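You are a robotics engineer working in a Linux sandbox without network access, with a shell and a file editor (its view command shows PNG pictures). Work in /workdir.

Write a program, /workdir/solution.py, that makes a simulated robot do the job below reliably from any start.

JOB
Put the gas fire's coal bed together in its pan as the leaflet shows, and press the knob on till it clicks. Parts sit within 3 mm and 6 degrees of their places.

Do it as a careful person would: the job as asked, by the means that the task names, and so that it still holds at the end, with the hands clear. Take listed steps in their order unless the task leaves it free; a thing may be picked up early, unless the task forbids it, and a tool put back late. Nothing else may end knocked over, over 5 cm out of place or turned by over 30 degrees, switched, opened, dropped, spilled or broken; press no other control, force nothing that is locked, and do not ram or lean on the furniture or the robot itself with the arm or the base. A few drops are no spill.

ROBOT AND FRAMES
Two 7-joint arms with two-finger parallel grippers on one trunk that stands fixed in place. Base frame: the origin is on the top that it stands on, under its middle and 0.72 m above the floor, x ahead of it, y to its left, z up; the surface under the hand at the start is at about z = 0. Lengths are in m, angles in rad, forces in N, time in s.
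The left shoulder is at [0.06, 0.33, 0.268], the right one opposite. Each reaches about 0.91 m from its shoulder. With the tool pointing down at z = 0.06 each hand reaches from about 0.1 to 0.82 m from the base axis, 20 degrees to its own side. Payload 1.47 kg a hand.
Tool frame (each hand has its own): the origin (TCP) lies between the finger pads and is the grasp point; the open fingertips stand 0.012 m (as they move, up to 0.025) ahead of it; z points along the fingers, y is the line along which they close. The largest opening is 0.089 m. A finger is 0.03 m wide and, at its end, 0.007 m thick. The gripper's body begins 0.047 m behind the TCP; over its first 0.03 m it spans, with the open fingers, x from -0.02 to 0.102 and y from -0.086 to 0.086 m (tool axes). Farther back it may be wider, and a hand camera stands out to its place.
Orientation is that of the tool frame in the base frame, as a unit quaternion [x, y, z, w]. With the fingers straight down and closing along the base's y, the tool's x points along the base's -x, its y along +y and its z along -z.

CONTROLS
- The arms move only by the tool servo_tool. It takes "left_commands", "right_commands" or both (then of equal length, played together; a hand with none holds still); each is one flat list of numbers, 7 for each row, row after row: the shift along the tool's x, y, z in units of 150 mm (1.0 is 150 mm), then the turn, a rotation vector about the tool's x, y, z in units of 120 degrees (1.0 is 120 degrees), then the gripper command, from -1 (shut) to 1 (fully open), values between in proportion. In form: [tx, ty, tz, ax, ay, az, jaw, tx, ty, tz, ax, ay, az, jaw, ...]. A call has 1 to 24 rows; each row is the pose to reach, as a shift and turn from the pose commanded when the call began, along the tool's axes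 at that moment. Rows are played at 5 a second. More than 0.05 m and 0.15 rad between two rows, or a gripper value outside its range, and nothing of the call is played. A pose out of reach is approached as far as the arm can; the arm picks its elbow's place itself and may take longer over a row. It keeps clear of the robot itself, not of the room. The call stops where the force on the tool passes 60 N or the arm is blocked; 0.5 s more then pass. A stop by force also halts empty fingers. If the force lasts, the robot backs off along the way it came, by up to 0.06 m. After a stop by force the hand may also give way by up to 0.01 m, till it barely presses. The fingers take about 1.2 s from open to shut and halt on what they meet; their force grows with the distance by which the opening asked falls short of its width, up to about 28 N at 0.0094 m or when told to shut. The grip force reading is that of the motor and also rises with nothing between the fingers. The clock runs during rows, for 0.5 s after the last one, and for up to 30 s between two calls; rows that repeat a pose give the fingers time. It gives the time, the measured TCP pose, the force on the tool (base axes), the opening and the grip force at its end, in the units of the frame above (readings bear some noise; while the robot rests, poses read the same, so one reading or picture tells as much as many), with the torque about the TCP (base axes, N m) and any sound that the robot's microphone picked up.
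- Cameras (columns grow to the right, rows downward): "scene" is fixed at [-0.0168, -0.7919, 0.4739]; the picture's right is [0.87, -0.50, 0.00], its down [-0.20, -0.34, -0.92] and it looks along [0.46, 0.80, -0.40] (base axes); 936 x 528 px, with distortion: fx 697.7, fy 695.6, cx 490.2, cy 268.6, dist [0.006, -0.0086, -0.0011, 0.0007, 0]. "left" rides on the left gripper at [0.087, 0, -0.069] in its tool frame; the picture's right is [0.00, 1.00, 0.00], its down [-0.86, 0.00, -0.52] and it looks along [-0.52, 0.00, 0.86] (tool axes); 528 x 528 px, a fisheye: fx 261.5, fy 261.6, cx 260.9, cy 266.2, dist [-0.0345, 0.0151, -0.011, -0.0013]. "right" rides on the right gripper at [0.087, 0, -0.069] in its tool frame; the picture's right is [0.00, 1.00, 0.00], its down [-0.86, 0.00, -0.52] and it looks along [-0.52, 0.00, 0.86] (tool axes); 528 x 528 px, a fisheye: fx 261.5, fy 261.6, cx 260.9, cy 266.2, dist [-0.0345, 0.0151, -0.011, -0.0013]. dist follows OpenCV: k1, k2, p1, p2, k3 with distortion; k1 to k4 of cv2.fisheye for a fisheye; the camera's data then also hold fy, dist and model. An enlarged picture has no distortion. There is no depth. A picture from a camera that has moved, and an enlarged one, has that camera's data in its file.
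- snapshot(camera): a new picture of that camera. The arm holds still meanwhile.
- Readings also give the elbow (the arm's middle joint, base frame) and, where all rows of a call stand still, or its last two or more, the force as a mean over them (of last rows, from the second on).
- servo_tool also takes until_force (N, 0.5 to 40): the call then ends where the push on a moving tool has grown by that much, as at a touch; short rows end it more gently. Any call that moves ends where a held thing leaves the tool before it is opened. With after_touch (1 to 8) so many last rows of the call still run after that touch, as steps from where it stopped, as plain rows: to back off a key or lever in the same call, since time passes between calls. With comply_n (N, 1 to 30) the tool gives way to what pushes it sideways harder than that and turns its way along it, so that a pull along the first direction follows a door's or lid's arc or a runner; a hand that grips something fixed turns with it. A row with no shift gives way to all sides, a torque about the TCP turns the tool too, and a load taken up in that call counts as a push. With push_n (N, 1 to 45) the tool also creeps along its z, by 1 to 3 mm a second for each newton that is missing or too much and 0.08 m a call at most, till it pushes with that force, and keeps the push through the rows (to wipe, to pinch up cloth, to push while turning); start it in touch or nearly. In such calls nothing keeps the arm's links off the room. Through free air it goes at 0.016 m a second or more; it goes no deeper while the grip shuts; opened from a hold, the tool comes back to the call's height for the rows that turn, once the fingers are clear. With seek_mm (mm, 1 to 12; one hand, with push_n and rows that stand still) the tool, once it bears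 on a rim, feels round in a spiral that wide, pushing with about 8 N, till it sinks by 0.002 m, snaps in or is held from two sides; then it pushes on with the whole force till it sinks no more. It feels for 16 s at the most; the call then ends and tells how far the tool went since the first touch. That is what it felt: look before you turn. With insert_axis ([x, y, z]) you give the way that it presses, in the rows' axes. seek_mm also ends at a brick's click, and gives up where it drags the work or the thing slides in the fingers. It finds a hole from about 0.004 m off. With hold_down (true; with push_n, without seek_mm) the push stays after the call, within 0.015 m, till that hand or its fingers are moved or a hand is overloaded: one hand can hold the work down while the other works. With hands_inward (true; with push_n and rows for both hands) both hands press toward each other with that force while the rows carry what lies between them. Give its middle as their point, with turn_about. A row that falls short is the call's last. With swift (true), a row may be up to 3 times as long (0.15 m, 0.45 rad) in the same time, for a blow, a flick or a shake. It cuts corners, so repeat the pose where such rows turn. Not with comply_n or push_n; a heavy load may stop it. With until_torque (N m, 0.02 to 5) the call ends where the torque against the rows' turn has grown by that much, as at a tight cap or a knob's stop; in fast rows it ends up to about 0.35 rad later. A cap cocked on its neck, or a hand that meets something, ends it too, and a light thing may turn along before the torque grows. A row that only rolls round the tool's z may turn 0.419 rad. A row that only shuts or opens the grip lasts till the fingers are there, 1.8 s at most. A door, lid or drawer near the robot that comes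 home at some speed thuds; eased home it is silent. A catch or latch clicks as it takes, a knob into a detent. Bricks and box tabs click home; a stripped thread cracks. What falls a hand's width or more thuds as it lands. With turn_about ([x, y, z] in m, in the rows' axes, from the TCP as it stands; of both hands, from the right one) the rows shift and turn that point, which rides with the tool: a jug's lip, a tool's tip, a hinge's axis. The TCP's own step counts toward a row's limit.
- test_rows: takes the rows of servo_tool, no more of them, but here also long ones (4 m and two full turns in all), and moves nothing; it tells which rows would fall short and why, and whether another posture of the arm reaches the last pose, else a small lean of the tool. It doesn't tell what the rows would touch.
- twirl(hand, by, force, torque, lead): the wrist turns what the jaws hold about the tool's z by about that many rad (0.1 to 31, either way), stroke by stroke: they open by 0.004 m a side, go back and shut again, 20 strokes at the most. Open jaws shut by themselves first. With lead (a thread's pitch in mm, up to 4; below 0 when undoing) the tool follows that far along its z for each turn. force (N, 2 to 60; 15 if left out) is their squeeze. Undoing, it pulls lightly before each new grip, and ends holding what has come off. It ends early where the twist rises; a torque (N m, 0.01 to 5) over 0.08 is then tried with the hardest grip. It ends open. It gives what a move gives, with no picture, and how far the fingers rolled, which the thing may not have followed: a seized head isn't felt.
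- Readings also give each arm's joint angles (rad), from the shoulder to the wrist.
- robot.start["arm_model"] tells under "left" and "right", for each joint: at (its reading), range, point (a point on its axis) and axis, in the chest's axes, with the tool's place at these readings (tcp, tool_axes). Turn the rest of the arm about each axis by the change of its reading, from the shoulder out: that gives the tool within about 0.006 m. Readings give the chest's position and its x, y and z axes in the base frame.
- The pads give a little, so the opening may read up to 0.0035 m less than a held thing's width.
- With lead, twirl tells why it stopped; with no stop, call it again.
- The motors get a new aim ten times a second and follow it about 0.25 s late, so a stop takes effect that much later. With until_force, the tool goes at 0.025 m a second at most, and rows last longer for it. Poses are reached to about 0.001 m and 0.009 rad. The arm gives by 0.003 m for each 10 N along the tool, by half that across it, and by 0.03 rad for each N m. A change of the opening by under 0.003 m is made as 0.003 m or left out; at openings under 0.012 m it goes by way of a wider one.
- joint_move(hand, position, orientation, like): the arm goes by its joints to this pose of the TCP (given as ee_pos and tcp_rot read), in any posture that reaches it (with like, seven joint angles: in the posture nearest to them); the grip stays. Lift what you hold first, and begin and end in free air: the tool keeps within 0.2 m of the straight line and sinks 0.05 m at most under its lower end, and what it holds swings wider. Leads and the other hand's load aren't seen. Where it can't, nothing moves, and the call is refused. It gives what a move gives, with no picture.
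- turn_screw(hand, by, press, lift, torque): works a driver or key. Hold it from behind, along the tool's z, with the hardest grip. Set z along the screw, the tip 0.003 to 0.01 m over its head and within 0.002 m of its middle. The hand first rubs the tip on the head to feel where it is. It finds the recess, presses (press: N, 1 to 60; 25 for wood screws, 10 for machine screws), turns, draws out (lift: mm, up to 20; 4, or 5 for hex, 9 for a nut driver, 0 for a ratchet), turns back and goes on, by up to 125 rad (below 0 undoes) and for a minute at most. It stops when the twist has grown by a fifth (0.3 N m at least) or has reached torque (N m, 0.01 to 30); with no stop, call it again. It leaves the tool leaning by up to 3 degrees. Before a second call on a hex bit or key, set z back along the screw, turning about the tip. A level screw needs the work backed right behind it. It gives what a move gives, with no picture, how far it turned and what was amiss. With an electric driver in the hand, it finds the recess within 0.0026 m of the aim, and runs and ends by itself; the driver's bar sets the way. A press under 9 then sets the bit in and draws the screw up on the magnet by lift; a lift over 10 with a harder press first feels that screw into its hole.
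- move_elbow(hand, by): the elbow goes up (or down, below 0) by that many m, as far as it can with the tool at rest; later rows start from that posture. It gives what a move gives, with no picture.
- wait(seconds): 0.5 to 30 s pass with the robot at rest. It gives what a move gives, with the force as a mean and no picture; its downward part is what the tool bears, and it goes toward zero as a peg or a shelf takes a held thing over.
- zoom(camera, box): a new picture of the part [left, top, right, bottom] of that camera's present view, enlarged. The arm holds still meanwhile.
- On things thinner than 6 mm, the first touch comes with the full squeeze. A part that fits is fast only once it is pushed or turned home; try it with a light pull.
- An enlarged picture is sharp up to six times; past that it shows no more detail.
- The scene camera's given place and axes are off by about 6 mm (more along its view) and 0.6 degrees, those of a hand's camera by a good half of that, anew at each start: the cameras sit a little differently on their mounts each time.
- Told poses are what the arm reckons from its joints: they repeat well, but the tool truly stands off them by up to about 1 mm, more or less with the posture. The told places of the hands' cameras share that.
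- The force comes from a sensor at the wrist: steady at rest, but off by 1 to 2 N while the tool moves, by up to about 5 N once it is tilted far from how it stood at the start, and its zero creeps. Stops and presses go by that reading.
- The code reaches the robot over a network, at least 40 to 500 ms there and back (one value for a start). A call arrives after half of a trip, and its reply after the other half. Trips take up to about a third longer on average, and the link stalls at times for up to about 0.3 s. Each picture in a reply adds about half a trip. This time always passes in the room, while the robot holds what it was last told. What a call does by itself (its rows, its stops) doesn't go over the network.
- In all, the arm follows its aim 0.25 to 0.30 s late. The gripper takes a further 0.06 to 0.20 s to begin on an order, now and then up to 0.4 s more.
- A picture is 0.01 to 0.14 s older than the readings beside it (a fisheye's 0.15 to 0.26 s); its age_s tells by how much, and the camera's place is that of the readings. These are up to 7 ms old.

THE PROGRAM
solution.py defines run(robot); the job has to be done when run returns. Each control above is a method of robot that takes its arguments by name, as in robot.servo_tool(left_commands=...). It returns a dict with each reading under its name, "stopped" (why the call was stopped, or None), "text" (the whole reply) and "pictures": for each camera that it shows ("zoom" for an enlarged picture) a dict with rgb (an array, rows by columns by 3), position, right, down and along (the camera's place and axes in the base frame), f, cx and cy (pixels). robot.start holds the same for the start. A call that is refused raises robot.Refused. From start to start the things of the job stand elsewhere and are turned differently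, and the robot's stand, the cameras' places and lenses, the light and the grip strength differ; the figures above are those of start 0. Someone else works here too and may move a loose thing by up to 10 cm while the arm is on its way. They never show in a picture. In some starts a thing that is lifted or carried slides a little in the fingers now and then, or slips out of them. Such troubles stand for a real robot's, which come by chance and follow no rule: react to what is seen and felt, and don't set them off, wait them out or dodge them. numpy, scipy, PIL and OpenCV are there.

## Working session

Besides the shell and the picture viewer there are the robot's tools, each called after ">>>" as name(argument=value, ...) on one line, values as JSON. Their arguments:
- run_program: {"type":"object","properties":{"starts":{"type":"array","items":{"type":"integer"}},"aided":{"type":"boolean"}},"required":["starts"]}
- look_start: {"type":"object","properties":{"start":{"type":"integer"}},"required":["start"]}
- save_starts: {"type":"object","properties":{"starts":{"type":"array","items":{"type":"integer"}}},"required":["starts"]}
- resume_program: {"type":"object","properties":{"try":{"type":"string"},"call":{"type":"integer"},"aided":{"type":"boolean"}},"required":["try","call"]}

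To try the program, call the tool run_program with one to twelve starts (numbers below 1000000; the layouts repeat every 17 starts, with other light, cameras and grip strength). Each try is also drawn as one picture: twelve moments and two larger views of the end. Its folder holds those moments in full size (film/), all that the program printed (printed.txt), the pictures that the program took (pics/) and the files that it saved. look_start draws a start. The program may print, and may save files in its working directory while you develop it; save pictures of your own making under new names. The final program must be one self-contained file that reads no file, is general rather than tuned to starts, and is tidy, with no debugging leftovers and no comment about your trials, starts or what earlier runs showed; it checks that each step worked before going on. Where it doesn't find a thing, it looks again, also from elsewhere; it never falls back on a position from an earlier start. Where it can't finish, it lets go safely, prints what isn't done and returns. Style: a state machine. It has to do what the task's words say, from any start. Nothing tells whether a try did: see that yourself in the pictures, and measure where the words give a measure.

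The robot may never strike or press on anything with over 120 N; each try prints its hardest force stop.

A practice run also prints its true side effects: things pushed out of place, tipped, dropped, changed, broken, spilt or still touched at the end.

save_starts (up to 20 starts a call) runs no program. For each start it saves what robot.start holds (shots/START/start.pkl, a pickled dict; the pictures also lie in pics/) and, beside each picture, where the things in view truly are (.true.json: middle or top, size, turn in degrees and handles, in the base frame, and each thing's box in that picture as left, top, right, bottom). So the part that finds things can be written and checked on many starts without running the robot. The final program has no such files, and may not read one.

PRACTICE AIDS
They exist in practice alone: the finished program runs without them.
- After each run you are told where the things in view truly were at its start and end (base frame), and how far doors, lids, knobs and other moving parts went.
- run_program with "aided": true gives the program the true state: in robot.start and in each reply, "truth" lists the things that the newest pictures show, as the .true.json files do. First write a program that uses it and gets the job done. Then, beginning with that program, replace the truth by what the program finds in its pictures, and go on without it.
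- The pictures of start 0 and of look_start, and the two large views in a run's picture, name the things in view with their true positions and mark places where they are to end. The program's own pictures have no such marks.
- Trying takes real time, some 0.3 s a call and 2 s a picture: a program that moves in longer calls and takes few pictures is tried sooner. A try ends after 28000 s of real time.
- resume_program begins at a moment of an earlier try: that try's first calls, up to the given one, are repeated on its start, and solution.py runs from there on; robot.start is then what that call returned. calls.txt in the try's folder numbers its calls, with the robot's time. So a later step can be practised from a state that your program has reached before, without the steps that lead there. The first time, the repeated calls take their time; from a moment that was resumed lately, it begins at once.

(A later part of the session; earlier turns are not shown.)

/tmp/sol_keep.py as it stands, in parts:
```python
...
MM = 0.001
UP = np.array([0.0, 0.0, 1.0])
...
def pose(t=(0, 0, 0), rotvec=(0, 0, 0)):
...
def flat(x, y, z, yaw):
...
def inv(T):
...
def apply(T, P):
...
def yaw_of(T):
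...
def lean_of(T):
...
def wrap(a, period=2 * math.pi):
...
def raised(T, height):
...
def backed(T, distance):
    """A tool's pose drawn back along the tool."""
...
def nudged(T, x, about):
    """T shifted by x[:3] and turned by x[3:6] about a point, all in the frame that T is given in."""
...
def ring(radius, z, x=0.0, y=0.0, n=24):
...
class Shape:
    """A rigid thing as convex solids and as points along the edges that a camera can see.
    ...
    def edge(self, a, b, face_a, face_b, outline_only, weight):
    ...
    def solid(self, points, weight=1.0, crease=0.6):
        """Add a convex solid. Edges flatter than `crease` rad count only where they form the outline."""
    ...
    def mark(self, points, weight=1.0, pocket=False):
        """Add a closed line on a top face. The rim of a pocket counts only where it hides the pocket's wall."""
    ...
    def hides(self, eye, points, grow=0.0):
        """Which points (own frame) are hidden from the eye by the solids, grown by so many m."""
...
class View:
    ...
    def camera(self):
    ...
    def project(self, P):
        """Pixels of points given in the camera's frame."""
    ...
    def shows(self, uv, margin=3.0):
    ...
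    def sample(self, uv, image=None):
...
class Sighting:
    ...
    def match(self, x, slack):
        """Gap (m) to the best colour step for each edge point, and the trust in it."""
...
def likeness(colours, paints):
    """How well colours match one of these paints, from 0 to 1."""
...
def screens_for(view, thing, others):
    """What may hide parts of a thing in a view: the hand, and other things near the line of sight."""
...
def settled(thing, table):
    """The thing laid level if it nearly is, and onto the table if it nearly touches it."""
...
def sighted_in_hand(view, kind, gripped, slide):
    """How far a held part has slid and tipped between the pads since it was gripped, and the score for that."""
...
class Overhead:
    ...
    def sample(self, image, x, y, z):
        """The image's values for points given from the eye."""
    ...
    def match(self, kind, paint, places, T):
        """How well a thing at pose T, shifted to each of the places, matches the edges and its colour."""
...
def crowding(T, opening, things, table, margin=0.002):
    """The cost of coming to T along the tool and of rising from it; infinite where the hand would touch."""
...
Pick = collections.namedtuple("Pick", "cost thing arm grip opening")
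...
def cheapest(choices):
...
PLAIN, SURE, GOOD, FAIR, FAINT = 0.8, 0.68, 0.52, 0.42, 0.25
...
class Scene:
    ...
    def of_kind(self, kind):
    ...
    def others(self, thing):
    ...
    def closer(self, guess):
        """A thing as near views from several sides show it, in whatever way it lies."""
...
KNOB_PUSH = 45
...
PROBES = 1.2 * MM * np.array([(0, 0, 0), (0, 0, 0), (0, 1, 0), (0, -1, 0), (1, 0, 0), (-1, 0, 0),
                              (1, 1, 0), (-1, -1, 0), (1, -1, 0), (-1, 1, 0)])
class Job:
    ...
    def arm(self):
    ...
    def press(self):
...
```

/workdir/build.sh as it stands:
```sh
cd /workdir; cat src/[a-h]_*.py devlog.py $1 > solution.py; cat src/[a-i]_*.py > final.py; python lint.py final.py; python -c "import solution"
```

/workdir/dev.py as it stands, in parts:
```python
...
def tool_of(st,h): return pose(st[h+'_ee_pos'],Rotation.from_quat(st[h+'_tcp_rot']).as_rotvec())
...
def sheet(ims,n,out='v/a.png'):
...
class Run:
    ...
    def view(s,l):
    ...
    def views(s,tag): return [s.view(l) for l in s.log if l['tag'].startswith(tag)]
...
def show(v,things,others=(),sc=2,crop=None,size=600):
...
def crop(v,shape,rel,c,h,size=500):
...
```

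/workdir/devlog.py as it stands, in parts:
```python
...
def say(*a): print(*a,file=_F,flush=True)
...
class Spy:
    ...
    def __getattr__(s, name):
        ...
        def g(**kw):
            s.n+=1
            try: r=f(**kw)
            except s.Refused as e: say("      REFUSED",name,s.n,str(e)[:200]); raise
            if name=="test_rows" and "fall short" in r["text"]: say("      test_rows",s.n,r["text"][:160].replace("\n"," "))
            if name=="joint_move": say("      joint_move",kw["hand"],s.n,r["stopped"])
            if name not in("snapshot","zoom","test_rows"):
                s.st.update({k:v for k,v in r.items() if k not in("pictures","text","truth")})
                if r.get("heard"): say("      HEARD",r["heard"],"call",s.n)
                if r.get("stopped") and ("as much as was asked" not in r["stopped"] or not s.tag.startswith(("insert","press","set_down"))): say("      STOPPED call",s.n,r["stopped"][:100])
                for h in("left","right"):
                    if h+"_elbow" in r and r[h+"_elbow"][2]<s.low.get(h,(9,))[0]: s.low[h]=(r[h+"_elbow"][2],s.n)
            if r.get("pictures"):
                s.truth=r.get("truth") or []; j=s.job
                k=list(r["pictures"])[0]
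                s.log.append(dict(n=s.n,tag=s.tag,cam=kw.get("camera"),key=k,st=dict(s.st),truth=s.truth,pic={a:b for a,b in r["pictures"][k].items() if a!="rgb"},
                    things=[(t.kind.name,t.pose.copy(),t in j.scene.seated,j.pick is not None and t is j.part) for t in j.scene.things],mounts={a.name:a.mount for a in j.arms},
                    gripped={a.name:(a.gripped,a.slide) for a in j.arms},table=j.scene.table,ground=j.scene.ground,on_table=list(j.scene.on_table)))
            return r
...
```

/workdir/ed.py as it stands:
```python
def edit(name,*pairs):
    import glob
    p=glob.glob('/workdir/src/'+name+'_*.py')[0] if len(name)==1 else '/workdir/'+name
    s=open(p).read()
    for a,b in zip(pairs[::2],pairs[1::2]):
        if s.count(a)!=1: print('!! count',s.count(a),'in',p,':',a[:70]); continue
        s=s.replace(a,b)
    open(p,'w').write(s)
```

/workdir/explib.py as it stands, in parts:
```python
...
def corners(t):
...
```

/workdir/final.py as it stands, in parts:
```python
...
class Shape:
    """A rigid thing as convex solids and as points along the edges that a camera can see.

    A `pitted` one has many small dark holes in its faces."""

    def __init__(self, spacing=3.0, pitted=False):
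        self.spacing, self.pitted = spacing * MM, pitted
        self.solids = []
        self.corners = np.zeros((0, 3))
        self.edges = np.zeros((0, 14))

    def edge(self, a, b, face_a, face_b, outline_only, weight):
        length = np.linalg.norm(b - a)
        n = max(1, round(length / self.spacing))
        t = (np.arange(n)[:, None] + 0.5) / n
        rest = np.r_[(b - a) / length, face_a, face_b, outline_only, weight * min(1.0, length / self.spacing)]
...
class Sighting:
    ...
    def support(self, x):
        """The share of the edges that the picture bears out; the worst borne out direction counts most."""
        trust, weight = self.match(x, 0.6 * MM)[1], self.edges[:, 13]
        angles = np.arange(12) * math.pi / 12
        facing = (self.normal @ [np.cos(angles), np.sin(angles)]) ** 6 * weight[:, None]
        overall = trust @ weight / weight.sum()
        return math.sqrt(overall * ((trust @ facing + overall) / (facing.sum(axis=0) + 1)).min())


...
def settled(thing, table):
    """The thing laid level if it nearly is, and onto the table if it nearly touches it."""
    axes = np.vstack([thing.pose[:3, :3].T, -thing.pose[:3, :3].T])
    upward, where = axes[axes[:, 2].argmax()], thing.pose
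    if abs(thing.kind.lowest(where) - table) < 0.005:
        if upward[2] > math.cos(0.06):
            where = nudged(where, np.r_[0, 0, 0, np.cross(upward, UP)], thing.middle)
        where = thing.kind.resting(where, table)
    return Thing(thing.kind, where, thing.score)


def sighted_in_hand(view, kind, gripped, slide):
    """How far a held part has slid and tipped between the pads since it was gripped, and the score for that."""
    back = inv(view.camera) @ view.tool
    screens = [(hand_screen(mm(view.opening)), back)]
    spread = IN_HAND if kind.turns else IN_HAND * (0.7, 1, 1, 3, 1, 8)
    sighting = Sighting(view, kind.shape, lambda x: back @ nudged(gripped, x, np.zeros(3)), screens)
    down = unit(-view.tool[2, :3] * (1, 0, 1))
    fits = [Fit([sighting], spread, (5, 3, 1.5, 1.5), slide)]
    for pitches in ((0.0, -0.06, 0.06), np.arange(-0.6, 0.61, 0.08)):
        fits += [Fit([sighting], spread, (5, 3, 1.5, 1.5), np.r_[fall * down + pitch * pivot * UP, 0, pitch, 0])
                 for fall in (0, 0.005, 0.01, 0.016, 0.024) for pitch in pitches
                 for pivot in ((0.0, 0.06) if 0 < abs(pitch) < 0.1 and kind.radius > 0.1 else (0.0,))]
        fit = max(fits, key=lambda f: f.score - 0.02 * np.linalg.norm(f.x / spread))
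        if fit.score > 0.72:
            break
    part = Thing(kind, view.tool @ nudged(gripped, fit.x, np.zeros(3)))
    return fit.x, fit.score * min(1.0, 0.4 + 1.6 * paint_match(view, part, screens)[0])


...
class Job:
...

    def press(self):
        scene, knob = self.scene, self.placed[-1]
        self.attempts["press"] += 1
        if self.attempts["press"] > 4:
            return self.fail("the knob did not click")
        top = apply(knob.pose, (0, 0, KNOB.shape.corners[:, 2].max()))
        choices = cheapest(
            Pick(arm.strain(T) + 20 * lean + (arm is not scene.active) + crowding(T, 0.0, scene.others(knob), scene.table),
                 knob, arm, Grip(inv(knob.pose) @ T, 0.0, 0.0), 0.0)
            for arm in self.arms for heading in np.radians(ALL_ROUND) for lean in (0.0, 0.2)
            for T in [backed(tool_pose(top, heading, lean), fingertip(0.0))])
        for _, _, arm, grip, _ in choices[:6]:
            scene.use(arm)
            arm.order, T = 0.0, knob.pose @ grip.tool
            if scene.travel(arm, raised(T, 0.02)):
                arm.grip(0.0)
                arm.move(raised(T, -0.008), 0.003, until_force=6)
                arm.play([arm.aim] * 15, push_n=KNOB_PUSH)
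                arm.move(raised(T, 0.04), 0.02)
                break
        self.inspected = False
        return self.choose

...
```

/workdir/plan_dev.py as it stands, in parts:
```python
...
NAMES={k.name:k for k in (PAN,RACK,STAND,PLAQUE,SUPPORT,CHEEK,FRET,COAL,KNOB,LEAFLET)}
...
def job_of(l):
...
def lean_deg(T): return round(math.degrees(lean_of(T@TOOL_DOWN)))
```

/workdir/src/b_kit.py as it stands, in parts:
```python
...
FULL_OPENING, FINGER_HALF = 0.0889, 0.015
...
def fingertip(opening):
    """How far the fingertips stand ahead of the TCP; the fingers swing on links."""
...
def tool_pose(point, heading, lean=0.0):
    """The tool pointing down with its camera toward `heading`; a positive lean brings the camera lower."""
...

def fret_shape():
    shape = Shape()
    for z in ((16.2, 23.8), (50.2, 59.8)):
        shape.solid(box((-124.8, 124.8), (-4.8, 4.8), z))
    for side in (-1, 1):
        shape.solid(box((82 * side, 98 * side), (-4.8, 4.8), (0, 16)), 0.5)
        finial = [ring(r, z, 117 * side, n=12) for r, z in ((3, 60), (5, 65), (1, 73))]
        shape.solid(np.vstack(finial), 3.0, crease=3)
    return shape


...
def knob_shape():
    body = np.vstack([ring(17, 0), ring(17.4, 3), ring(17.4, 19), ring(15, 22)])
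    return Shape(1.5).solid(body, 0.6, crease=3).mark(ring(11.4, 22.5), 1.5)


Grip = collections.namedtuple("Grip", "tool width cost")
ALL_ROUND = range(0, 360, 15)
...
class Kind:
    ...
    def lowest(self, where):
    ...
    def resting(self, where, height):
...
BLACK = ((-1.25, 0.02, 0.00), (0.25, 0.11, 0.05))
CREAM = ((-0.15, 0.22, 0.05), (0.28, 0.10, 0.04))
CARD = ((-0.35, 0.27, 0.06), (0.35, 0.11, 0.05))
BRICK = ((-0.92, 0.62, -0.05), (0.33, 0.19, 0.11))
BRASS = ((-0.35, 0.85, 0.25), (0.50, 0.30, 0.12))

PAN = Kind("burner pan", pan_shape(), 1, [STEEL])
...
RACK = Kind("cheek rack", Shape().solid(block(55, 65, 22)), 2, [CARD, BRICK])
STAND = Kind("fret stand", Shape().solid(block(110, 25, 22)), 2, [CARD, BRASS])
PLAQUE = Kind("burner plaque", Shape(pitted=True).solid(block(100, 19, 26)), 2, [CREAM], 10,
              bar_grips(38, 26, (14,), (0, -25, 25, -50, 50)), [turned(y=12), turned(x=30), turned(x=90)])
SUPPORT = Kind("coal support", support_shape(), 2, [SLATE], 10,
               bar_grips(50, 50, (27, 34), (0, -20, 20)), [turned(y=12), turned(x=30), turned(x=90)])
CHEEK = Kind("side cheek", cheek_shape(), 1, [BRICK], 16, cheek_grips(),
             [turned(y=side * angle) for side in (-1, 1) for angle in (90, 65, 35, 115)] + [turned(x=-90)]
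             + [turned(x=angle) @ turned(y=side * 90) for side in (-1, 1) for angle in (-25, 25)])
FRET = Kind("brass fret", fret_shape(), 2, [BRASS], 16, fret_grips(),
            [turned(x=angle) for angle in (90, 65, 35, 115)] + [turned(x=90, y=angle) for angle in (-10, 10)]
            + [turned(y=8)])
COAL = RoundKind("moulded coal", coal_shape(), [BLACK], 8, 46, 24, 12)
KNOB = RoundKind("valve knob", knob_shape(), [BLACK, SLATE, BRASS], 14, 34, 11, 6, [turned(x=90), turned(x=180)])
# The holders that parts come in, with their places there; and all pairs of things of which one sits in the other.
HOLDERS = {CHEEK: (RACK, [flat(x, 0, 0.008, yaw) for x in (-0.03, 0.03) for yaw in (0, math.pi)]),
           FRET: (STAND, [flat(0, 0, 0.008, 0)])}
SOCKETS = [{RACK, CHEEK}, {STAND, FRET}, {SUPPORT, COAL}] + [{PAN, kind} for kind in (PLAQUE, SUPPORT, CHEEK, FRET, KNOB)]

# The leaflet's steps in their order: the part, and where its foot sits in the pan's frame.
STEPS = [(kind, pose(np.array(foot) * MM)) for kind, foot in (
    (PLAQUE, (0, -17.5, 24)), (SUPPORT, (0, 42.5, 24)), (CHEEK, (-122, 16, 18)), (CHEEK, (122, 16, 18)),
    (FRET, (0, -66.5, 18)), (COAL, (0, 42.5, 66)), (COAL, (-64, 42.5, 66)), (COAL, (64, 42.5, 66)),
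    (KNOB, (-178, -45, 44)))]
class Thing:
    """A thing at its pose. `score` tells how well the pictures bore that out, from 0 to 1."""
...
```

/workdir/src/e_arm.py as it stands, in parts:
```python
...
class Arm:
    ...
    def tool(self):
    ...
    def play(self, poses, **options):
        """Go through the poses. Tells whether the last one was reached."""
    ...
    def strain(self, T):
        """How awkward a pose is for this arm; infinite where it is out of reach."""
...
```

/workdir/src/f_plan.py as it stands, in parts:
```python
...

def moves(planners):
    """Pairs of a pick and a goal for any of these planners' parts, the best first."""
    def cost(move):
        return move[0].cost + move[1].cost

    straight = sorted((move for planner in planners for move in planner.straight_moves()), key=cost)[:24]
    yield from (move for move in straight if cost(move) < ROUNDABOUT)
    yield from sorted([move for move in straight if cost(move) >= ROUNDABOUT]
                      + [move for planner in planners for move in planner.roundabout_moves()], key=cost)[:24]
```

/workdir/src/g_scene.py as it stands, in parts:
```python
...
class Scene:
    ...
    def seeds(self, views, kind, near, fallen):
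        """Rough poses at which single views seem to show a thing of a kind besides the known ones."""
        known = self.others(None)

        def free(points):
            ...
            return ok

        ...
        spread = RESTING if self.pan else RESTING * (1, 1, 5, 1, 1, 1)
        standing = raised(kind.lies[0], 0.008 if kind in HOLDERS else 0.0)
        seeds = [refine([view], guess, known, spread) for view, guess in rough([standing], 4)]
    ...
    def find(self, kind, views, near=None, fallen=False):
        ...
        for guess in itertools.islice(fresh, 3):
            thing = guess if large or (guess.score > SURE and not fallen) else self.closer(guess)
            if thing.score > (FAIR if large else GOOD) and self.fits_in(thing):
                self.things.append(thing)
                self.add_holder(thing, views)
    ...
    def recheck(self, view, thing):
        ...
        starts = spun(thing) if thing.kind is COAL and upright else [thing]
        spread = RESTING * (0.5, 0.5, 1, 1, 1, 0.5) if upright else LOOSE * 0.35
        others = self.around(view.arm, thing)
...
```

```bash
cd /workdir && cat > t26.py <<'E'
from plan_dev import *
ims=[]
for name in ('020_start136','020_start137'):
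    R=Run(name); later=[l for l in R.log if l['tag'].startswith('approach')][0]
    job,sc,cur=job_of(later); R.arms={a.name:a for a in job.arms}; V=R.views('take_stock'); t=sc.of_kind(FRET)[0]
    vs=[v for v in V if np.linalg.norm(apply(inv(v.tool),t.middle)[:2]-(0.07,0))<0.015 and apply(inv(v.tool),t.middle)[2]<0.27][-3:]
    for v in vs[1:]: ims.append(show(v,[t],sc.others(t),size=800))
sheet(ims,2)
E
python t26.py
```

```text
(no output)
```

View /workdir/v/a.png

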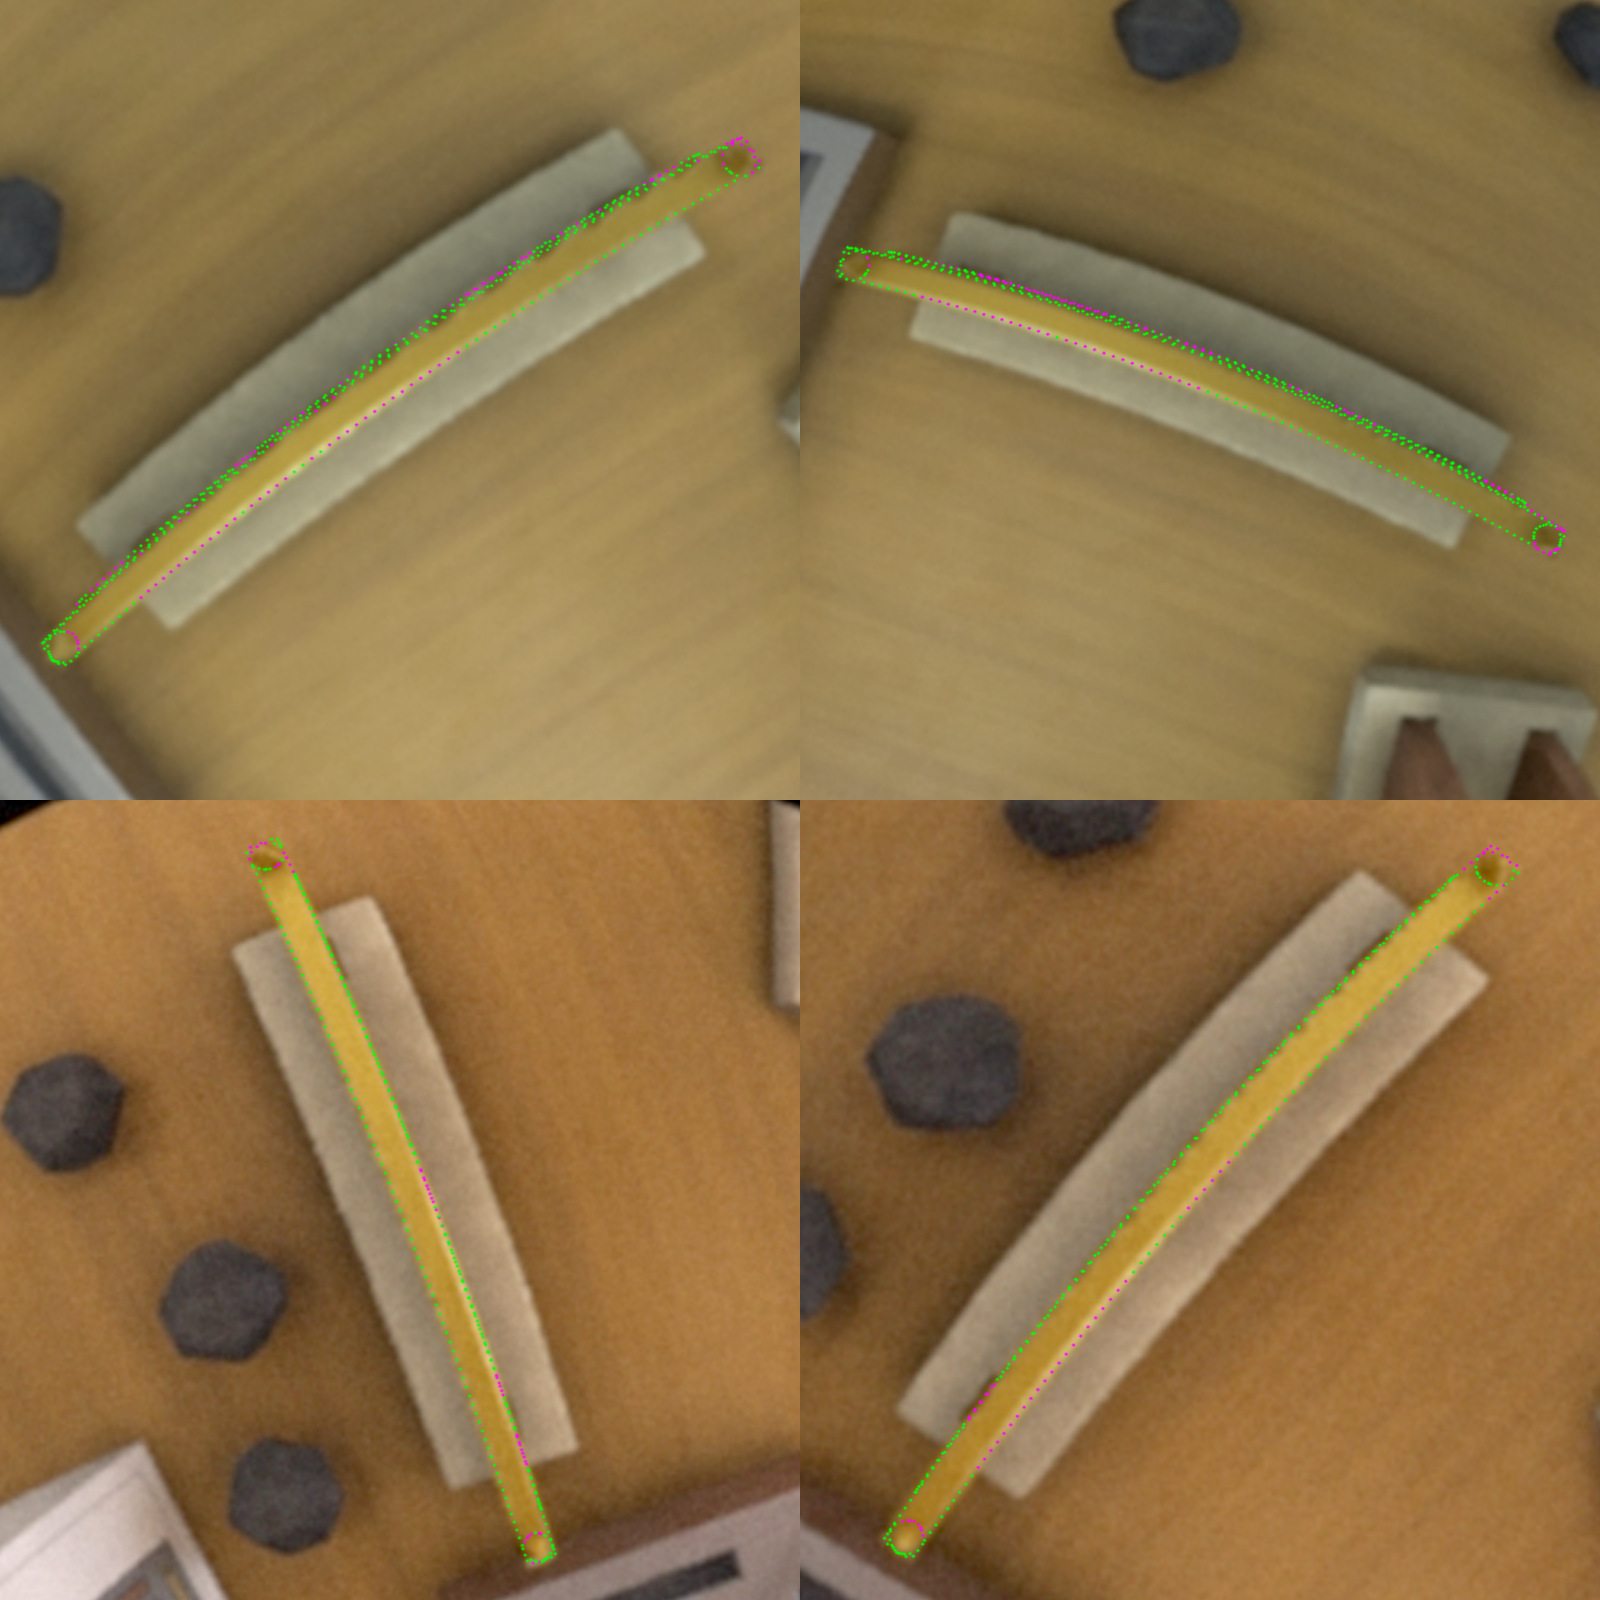

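```bash
cd /workdir && cat > t28.py <<'E'
from plan_dev import *
name=sys.argv[2]; kind=NAMES[name]
for d in sorted(glob.glob('runs/'+sys.argv[1]+'*')):
    log=pickle.load(open(d+'/log.pkl','rb'))
    al=[i for i,l in enumerate(log) if l['tag']=='align '+name]
    if not al: continue
    E=[];P=[]
    for i in al:
        l=log[i]; job,sc,cur=job_of(log[i+1]); arm=[a for a in job.arms if a.name==l['cam']][0]; T=tool_of(l['st'],l['cam']); k=Thing(kind,T@arm.in_hand)
        t={x['name']:x for x in l['truth']}
        if name not in t or 'burner pan' not in t: continue
        H=flat(0,0,0,yaw_of(T))[:3,:3]
        E.append((k.middle-t[name]['centre'])@H*1000); P.append((apply(sc.pan.pose,(-0.03,0,0.029))-t['burner pan']['centre'])@H*1000)
    fin=[x for l in log[al[-1]+1:] for x in l['truth'] if x['name']==name][0]['centre']
    job,sc,cur=job_of(log[al[-1]]); seat=apply(sc.pan.pose@STEPS[8][1],KNOB.middle)
    miss=[x for x in open(d+'/dev.txt') if '-> release' in x][-1].split()[-1]
    print(d[-3:],l['cam'],'lean',lean_deg(T),'head',round(math.degrees(wrap(yaw_of(T)-yaw_of(sc.pan.pose)))),'miss',miss,'knob err',np.mean(E,0).round(1),'seat err',((seat-fin)@H*1000).round(1),'in pan',((seat-fin)@sc.pan.pose[:3,:3]*1000).round(1)[:2],'probe',(PROBES[int(miss)]@sc.pan.pose[:3,:3].T@H*1000).round(1)[:2])
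E
python t28.py 0[12][09] "valve knob"
```

```text
Traceback (most recent call last):
  File "/workdir/t28.py", line 4, in <module>
    log=pickle.load(open(d+'/log.pkl','rb'))
                    ~~~~^^^^^^^^^^^^^^^^^^^
FileNotFoundError: [Errno 2] No such file or directory: 'runs/010_start12/log.pkl'
```

```bash
cd /workdir && python t28.py 019 "valve knob"; python t28.py 020 "valve knob"
```

```text
115 left lean 25 head 136 miss 0 knob err [-1.5  0.1 -0.5] seat err [-1.4  0.  -2.5] in pan [ 1. -1.] probe [0. 0.]
118 left lean 23 head 135 miss 0 knob err [-2.3  0.  -0.8] seat err [-3.7 -1.1 -3.8] in pan [ 3.4 -1.9] probe [0. 0.]
120 left lean 25 head 134 miss 0 knob err [-2.2 -0.  -1.1] seat err [-0.8  0.1 -2.4] in pan [ 0.5 -0.7] probe [0. 0.]
124 right lean 1 head 135 miss 0 knob err [-0.3  0.1 -1.5] seat err [-0.1 -0.2 -2.9] in pan [0.2 0. ] probe [0. 0.]
115 left lean 26 head 120 miss 3 knob err [-2.6  0.  -1.2] seat err [-1.9 -0.5 -2.8] in pan [ 1.3 -1.4] probe [-1.   0.6]
128 left lean 25 head 136 miss 1 knob err [-2.4  0.  -1.7] seat err [-0.9 -0.7 -2.8] in pan [ 1.2 -0.1] probe [0. 0.]
129 left lean 25 head 120 miss 3 knob err [-2.2  0.3 -1.7] seat err [-0.5  0.1 -3.1] in pan [ 0.1 -0.5] probe [-1.   0.6]
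130 left lean 26 head 136 miss 0 knob err [-1.2 -0.4 -0.1] seat err [-1.1 -0.4 -0.7] in pan [ 1.1 -0.4] probe [0. 0.]
133 left lean 0 head 90 miss 0 knob err [-0.4 -0.  -0.6] seat err [-0.2  0.4 -2.2] in pan [-0.4 -0.2] probe [0. 0.]
134 right lean 0 head -180 miss 0 knob err [-1.   0.8 -1.4] seat err [-0.5  0.5 -2.7] in pan [ 0.5 -0.5] probe [0. 0.]
135 left lean 23 head 135 miss 0 knob err [-0.3 -0.2  0.3] seat err [-0.9  0.1 -3. ] in pan [ 0.6 -0.7] probe [0. 0.]
136 left lean 24 head 135 miss 7 knob err [-1.8 -0.1 -0.6] seat err [-2.5 -1.8 -3.6] in pan [ 3.  -0.5] probe [-0.   1.7]
137 left lean 24 head 135 miss 4 knob err [-2.8 -0.3 -1.3] seat err [-1.1 -0.7 -2.6] in pan [ 1.3 -0.3] probe [-0.9 -0.8]
138 left lean 15 head 90 miss 0 knob err [-1.2  0.  -1.5] seat err [-0.5 -0.8 -2.3] in pan [ 0.8 -0.5] probe [0. 0.]
139 left lean 26 head 120 miss 3 knob err [-1.4 -0.1 -1.5] seat err [ 0.7 -0.6 -1.9] in pan [0.2 0.9] probe [-1.   0.6]
```

```bash
cd /workdir && cat > t26.py <<'E'
from plan_dev import *
ims=[]
for name in ('020_start136','020_start137','020_start115'):
    R=Run(name)
    for tag in('grasp valve knob','align valve knob'):
        i=[i for i,l in enumerate(R.log) if l['tag']==tag][-1]
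        job,sc,cur=job_of(R.log[i+1]); R.arms={a.name:a for a in job.arms}; v=R.view(i)
        if tag[0]=='a':
            k=Thing(KNOB,v.tool@v.arm.in_hand); c=v.project(apply(inv(v.camera),k.middle))
            ims.append(show(v,[k],[],size=450)); ims.append(crop(v,PAN.shape,inv(v.camera)@sc.pan.pose,c-(0,20),90,450))
        else: ims.append(show(v,[cur],[],size=450))
sheet(ims,3)
E
python t26.py
```

```text
(no output)
```

View /workdir/v/a.png

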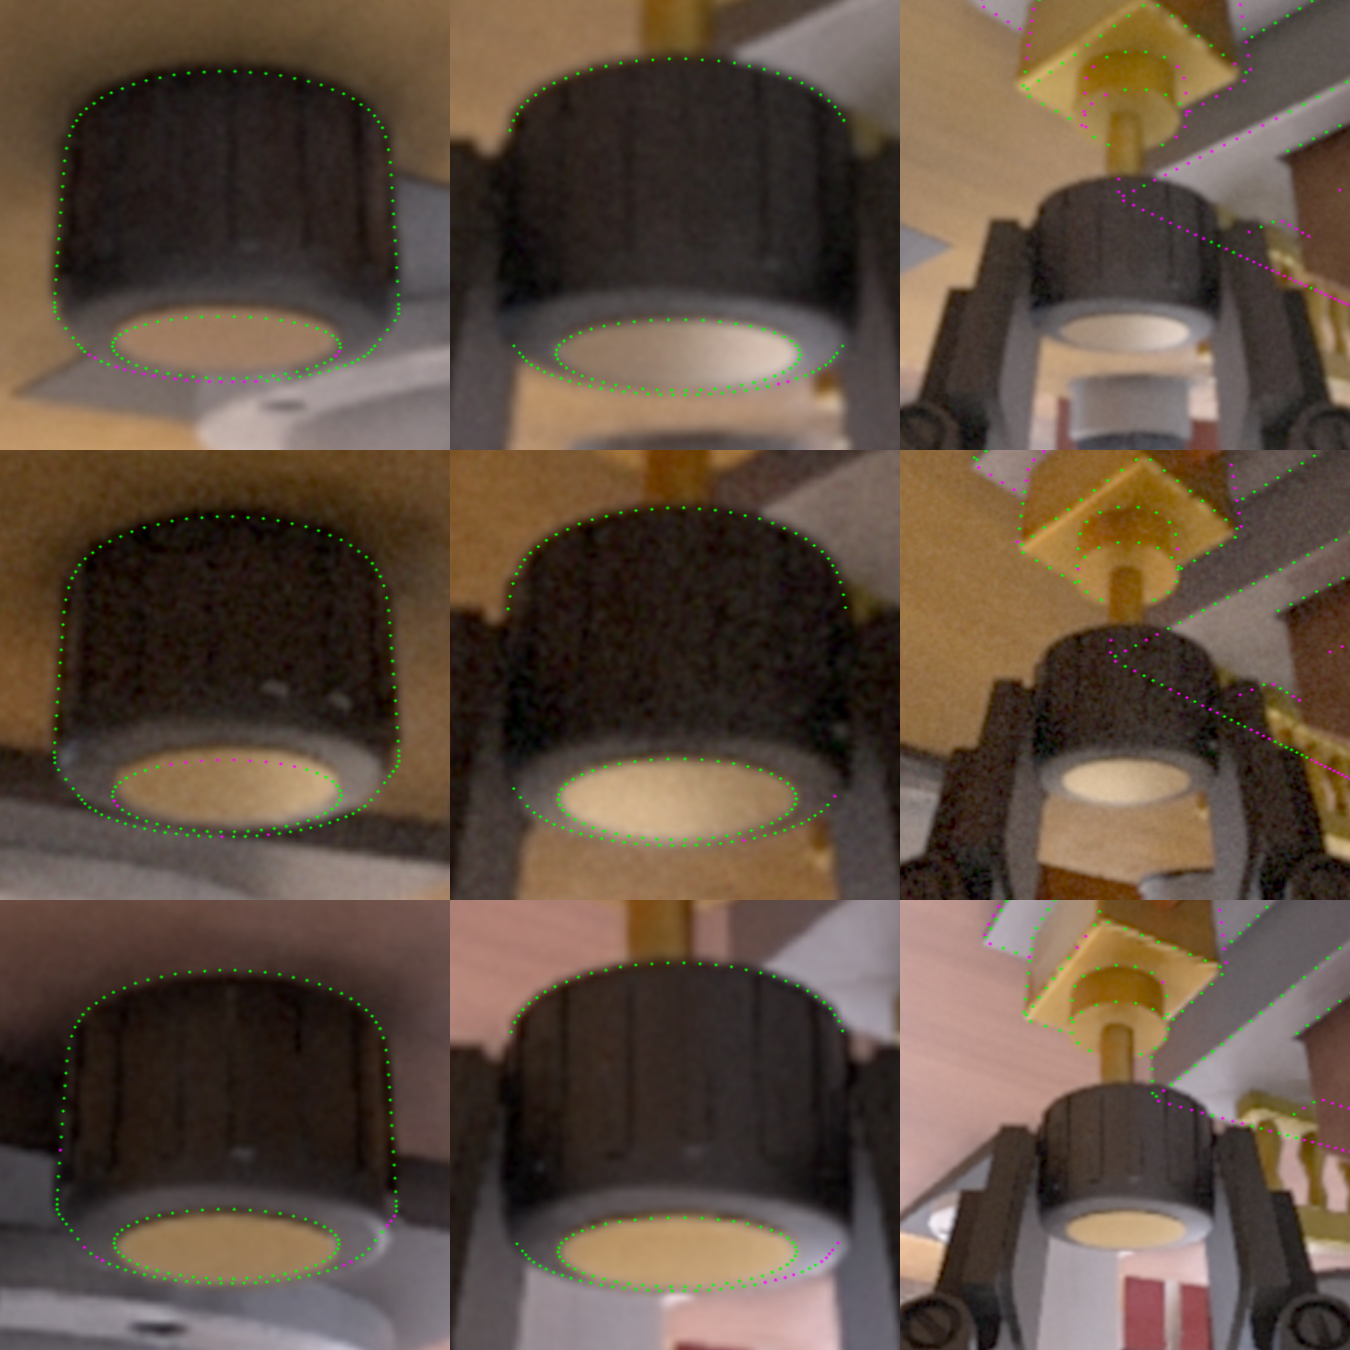

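```bash
cd /workdir && cat > t29.py <<'E'
from plan_dev import *
D=[]
for d in sorted(glob.glob('runs/019*')+glob.glob('runs/020*')):
    R=Run(d); al=[i for i,l in enumerate(R.log) if l['tag']=='align valve knob']
    for i in al[:2]:
        job,sc,cur=job_of(R.log[i+1]); R.arms={a.name:a for a in job.arms}; v=R.view(i); t={x['name']:x for x in v.l['truth']}
        if 'valve knob' in t: D.append((v,v.arm.gripped,np.array(t['valve knob']['centre'])))
for rb,rc,zc,rt in((17.4,11.4,22.5,15),(17.1,11.4,22.1,15),(17.1,11.2,22.1,15),(17.1,11.2,22.1,15.6),(17.1,11.0,22.1,15.6),(17.0,11.2,22.0,16),(17.1,11.2,22.3,15.6)):
    KNOB.shape=Shape(1.5).solid(np.vstack([ring(rb-0.4, 0), ring(rb, 3), ring(rb, 19), ring(rt, 22)]), 0.6, crease=3).mark(ring(rc, zc), 1.5)
    E=[];S=[]
    for v,g,c in D:
        x,s=sighted_in_hand(v,KNOB,g,np.zeros(6)); k=Thing(KNOB,v.tool@nudged(g,x,np.zeros(3)))
        E.append((k.middle-c)@v.tool[:3,:3]*1000); S.append(s)
    print(rb,rc,zc,rt,np.mean(E,0).round(2),np.std(E,0).round(2),np.mean(S).round(3))
E
python t29.py
```

```text
17.4 11.4 22.5 15 [-1.18 -0.02  1.53] [0.65 0.33 0.78] 0.877
17.1 11.4 22.1 15 [-0.19 -0.01  0.34] [0.64 0.32 0.73] 0.853
17.1 11.2 22.1 15 [-0.09 -0.02  0.21] [0.68 0.32 0.74] 0.876
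17.1 11.2 22.1 15.6 [-0.18 -0.05  0.38] [0.62 0.33 0.68] 0.868
17.1 11.0 22.1 15.6 [-0.05 -0.04  0.19] [0.68 0.33 0.77] 0.872
17.0 11.2 22.0 16 [ 0.11 -0.06  0.03] [0.66 0.34 0.87] 0.848
17.1 11.2 22.3 15.6 [-0.36 -0.03  0.71] [0.66 0.32 0.73] 0.878
```

```bash
cd /workdir && cat > t30.py <<'E'
from plan_dev import *
for d in sorted(glob.glob('runs/019*')+glob.glob('runs/020*')):
    R=Run(d); later=[l for l in R.log if l['tag'].startswith('approach')][0]
    job,sc,cur=job_of(later); R.arms={a.name:a for a in job.arms}; V=R.views('take_stock')+R.views('find_pan'); C=collections.defaultdict(list)
    for t in sc.things:
        for view in V:
            if not t.kind.depth or np.linalg.norm(view.camera[:3,3]-t.middle)>0.45: continue
            points = apply(inv(view.camera) @ t.pose, t.kind.inner); uv = view.project(points); seen = view.shows(uv) & (points[:, 2] > 0.01)
            for shape, relative in screens_for(view,t,sc.others(t)): seen &= ~shape.hides(inv(relative)[:3, 3], apply(inv(relative), points))
            if seen.any(): C[t.kind].append(view.sample(uv[None, seen])[0])
    c=np.vstack(C[CHEEK]); c=c[np.argsort(c[:,0])]; n=len(c)//3
    print(d[-3:],c[:n].mean(0).round(2),c[-n:].mean(0).round(2),' '.join('%s %d'%(k.name[-5:],100*likeness(np.vstack(v),k.paints).mean()) for k,v in C.items()))
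E
python t30.py
```

```text
115 [-1.22  0.61 -0.09] [-0.59  0.56 -0.09] laque 99 pport 89 cheek 95  fret 86  coal 97
118 [-1.11  0.47 -0.11] [-0.48  0.43 -0.1 ] laque 86 pport 85 cheek 87  fret 86  coal 92  knob 84
120 [-1.19  0.62 -0.06] [-0.57  0.55 -0.06] laque 89 pport 96 cheek 96  fret 89  coal 93
124 [-1.05  0.55 -0.04] [-0.47  0.5  -0.05] laque 96 pport 97 cheek 93  fret 95  coal 94  knob 78
115 [-1.23  0.62 -0.09] [-0.6   0.56 -0.09] laque 91 pport 91 cheek 95  fret 87  coal 97  knob 85
128 [-1.13  0.64 -0.12] [-0.39  0.51 -0.12] laque 67 pport 83 cheek 88  fret 91  coal 94  knob 90
129 [-1.17  0.61 -0.07] [-0.58  0.61 -0.08] laque 94 pport 94 cheek 96  fret 94  coal 97  knob 82
130 [-1.11  0.64  0.04] [-0.42  0.56  0.03] laque 85 pport 95 cheek 90  fret 89  coal 98  knob 83
131 [-0.87  0.5  -0.17] [-0.2   0.39 -0.16] laque 91 pport 93 cheek 70  fret 96  coal 93  knob 76
133 [-1.    0.36 -0.17] [-0.37  0.33 -0.16] laque 97 pport 97 cheek 64  fret 97  coal 91  knob 82
134 [-1.1   0.54 -0.14] [-0.47  0.48 -0.14] laque 93 pport 95 cheek 88  fret 92  coal 96  knob 87
135 [-1.26  0.73 -0.  ] [-0.67  0.63 -0.03] laque 97 pport 94 cheek 95  fret 95  coal 98
136 [-1.21  0.61 -0.02] [-0.64  0.56 -0.02] laque 93 pport 90 cheek 96  fret 94  coal 93  knob 80
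137 [-1.52  0.77 -0.01] [-0.7   0.59 -0.03] laque 86 pport 90 cheek 87  fret 62  coal 91
138 [-1.    0.46 -0.17] [-0.5   0.41 -0.17] pport 97 cheek 79  fret 97  coal 91
139 [-1.24  0.8  -0.06] [-0.56  0.66 -0.08] laque 99 pport 95 cheek 91  fret 86  coal 93
```

```bash
cd /workdir && python - <<'E'
from ed import edit
edit('a','''    A `pitted` one has many small dark holes in its faces."""

    def __init__(self, spacing=3.0, pitted=False):
        self.spacing, self.pitted = spacing * MM, pitted
''','''    A `pitted` one has many small dark holes in its faces; glare hides some of the edges of a `shiny` one."""

    def __init__(self, spacing=3.0, pitted=False, shiny=False):
        self.spacing, self.pitted, self.shiny = spacing * MM, pitted, shiny
''')
edit('b','''def fret_shape():
    shape = Shape()''','''def fret_shape():
    shape = Shape(shiny=True)''',
'[ring(17, 0), ring(17.4, 3), ring(17.4, 19), ring(15, 22)]','[ring(16.7, 0), ring(17.1, 3), ring(17.1, 19), ring(15.4, 22)]','ring(11.4, 22.5)','ring(11.2, 22.3)',
'BRICK = ((-0.92, 0.62, -0.05), (0.33, 0.19, 0.11))','BRICK = ((-0.85, 0.55, -0.08), (0.40, 0.21, 0.12))',
'(0.28, 0.10, 0.04))','(0.30, 0.11, 0.05))','((-0.35, 0.85, 0.25), (0.50, 0.30, 0.12))','((-0.35, 0.88, 0.26), (0.50, 0.33, 0.13))',
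'''HOLDERS = {CHEEK: (RACK, [flat(x, 0, 0.008, yaw) for x in (-0.03, 0.03) for yaw in (0, math.pi)]),
           FRET: (STAND, [flat(0, 0, 0.008, 0)])}
SOCKETS = [{RACK, CHEEK}, {STAND, FRET}, {SUPPORT, COAL}] + [{PAN, kind} for kind in (PLAQUE, SUPPORT, CHEEK, FRET, KNOB)]
''','''HOLDER_FLOOR = 0.008
HOLDERS = {CHEEK: (RACK, [flat(x, 0, HOLDER_FLOOR, yaw) for x in (-0.03, 0.03) for yaw in (0, math.pi)]),
           FRET: (STAND, [flat(0, 0, HOLDER_FLOOR, 0)])}
SOCKETS = [{RACK, CHEEK}, {STAND, FRET}, {SUPPORT, COAL}]
SOCKETS += [{PAN, kind} for kind in (PLAQUE, SUPPORT, CHEEK, FRET, KNOB)]
''')
edit('c','''        """The share of the edges that the picture bears out; the worst borne out direction counts most."""
        trust, weight = self.match(x, 0.6 * MM)[1], self.edges[:, 13]
''','''        """The share of the edges that the picture bears out; the outline and its worst direction count most."""
        trust = self.match(x, 0.6 * MM)[1] * (1.15 if self.shape.shiny else 1.0)
        weight = self.edges[:, 13] * np.where(self.outline, 1.0, 0.4)
''')
edit('d','''    """The thing laid level if it nearly is, and onto the table if it nearly touches it."""
    axes = np.vstack([thing.pose[:3, :3].T, -thing.pose[:3, :3].T])
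    upward, where = axes[axes[:, 2].argmax()], thing.pose
    if abs(thing.kind.lowest(where) - table) < 0.005:
        if upward[2] > math.cos(0.06):
            where = nudged(where, np.r_[0, 0, 0, np.cross(upward, UP)], thing.middle)
        where = thing.kind.resting(where, table)
    return Thing(thing.kind, where, thing.score)
''','''    """The thing put level into its holder or onto the table, or just onto the table, where it nearly lies so."""
    kind, axes = thing.kind, np.vstack([thing.pose[:3, :3].T, -thing.pose[:3, :3].T])
    upward, choices = axes[axes[:, 2].argmax()], [(thing.pose, table)]
    if upward[2] > math.cos(0.075):
        level = nudged(thing.pose, np.r_[0, 0, 0, np.cross(upward, UP)], thing.middle)
        floors = (HOLDER_FLOOR, 0.0) if kind in HOLDERS and lean_of(level) < 0.01 else (0.0,)
        choices = [(level, table + floor) for floor in floors] + choices
    for where, floor in choices:
        if abs(kind.lowest(where) - floor) < 0.005:
            return Thing(kind, kind.resting(where, floor), thing.score)
    return thing
''','''        fit = max(fits, key=lambda f: f.score - 0.02 * np.linalg.norm(f.x / spread))
''','''        fit = max(fits, key=lambda f: f.score - 0.02 * np.linalg.norm(f.x / spread) + 15 * min(0.0, f.x[:3] @ down))
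''')
edit('g','raised(kind.lies[0], 0.008 if kind in HOLDERS else 0.0)','raised(kind.lies[0], HOLDER_FLOOR if kind in HOLDERS else 0.0)',
'RESTING * (0.5, 0.5, 1, 1, 1, 0.5) if upright','RESTING * (0.5, 0.5, 0.15, 1, 1, 0.5) if upright',
'''            thing = guess if large or (guess.score > SURE and not fallen) else self.closer(guess)
''','''            thing = guess if large or (guess.score > SURE and not fallen) else self.closer(guess)
            thing = thing if large else settled(thing, self.table)
''')
edit('h','''        top = apply(knob.pose, (0, 0, KNOB.shape.corners[:, 2].max()))
        choices = cheapest(
            Pick(arm.strain(T) + 20 * lean + (arm is not scene.active) + crowding(T, 0.0, scene.others(knob), scene.table),
                 knob, arm, Grip(inv(knob.pose) @ T, 0.0, 0.0), 0.0)
            for arm in self.arms for heading in np.radians(ALL_ROUND) for lean in (0.0, 0.2)
            for T in [backed(tool_pose(top, heading, lean), fingertip(0.0))])
        for _, _, arm, grip, _ in choices[:6]:
''','''        for _, _, arm, grip, _ in presses(scene, knob)[:8]:
''','''                arm.play([arm.aim] * 15, push_n=KNOB_PUSH)
''','''                for push, rows in ((KNOB_PUSH, 20), (1, 12)):
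                    arm.play([arm.aim] * rows, push_n=push, comply_n=2)
''','''    def press(self):
''','''    def press(self):
        """Push the knob home with shut fingers. They give way sideways, for it binds under a side load."""
''')
edit('f','''def moves(planners):''','''def presses(scene, knob):
    """Ways to set shut fingers on the middle of the knob, the best first. Leaning ones touch it with their edge."""
    top, others, choices = apply(knob.pose, 2 * KNOB.middle), scene.others(knob), []
    for arm, heading, lean in itertools.product(scene.arms, np.radians(ALL_ROUND), (0.0, 0.2, 0.35)):
        T = tool_pose(top, heading, lean) @ pose((-0.9 * FINGER_HALF * (lean > 0), 0, -fingertip(0.0)))
        cost = arm.strain(T) + 20 * lean + (arm is not scene.active) + crowding(T, 0.0, others, scene.table)
        choices.append(Pick(cost, knob, arm, Grip(inv(knob.pose) @ T, 0.0, 0.0), 0.0))
    return cheapest(choices)


def moves(planners):''')
edit('devlog.py','''            if name=="joint_move": say(''','''            if "push_n" in kw: h="left" if "left_commands" in kw else "right"; say("      push",kw["push_n"],h,r[h+"_ee_pos"],r[h+"_tcp_rot"],r[h+"_wrist_force"])
            if name=="joint_move": say(''')
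E
sh build.sh; grep -B8 -A8 "^put_back" runs/020_start13[348]/dev.txt | grep "held\|put_back\|CHOSE\|recheck" | cut -c14-170
```

```text
t133/dev.txt-CHOSE side cheek right step 2 cost 2.2 lean 1 width 0.014 open 0.034
t133/dev.txt-    recheck True err [0.3 0.7 0.1] tilt 0/0 dyaw 0
t133/dev.txt-    recheck True err [-0.2  0.2 -0.4] tilt 0/0 dyaw 1
t133/dev.txt-    held 0.90 slid [ 0.4  0.2 10.4] [-0.1  1.9  0.1] err [ 3.3 -0.6 -0.6] tilt 2/0 dyaw -0
t133/dev.txt:put_back side cheek call 219 t 404 cpu 83
t133/dev.txt-CHOSE side cheek right step 2 cost 2.2 lean 1 width 0.014 open 0.034
t133/dev.txt-    recheck True err [-0.2  0.9  2. ] tilt 1/0 dyaw 0
t133/dev.txt-    recheck True err [ 0.9  0.9 -0.4] tilt 1/0 dyaw -0
t134/dev.txt-CHOSE brass fret right step 4 cost 1.5 lean 12 width 0.010 open 0.030
t134/dev.txt-    recheck True err [-1.3 -1.  -0.7] tilt 0/0 dyaw -0
t134/dev.txt-    recheck True err [-1.2 -0.4 -0.1] tilt 0/0 dyaw -0
t134/dev.txt-    held 0.68 slid [ 3.2 -0.4 13.8] [ 0.2 -0.5  0.5] err [-0.7 -1.1 -1.5] tilt 0/1 dyaw -1
t134/dev.txt:put_back brass fret call 331 t 704 cpu 102
t134/dev.txt-CHOSE brass fret right step 4 cost 1.7 lean 13 width 0.010 open 0.030
t134/dev.txt-    recheck True err [-0.7 -1.7 -1.7] tilt 1/0 dyaw -1
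t134/dev.txt-    recheck True err [-0.4 -1.1 -0.4] tilt 1/0 dyaw -1
t138/dev.txt-CHOSE side cheek right step 2 cost 2.2 lean 0 width 0.014 open 0.034
t138/dev.txt-    recheck True err [-1.3 -0.8 -2.7] tilt 0/0 dyaw 0
t138/dev.txt-    recheck True err [-0.8 -0.4 -1.1] tilt 0/0 dyaw -0
t138/dev.txt-    held 0.92 slid [-0.7 -0.2  9.5] [ 0.1  0.3 -0. ] err [-0.9 -0.1 -0.6] tilt 1/0 dyaw -0
t138/dev.txt:put_back side cheek call 195 t 348 cpu 79
t138/dev.txt-CHOSE side cheek right step 2 cost 2.2 lean 0 width 0.014 open 0.034
t138/dev.txt-    recheck True err [-0.1 -0.  -1.6] tilt 0/0 dyaw -0
t138/dev.txt-    recheck True err [-0.3  0.1 -0.9] tilt 0/0 dyaw -0
t138/dev.txt-    held 0.87 slid [-6.  -0.   8.9] [-0.1  7.8 -0. ] err [-0.2 -0.3  0. ] tilt 8/8 dyaw -0
t138/dev.txt:put_back side cheek call 223 t 382 cpu 81
t138/dev.txt-    held 0.94 slid [-6.  0.  9.] [-0.3  7.9  0. ] err [ 0.1 -0.2 -0.2] tilt 5/5 dyaw 0
t138/dev.txt-    held 0.93 slid [-5.5 -0.1  9.1] [-0.3  7.5 -0. ] err [-0.1  0.   0.6] tilt 0/1 dyaw -0
```

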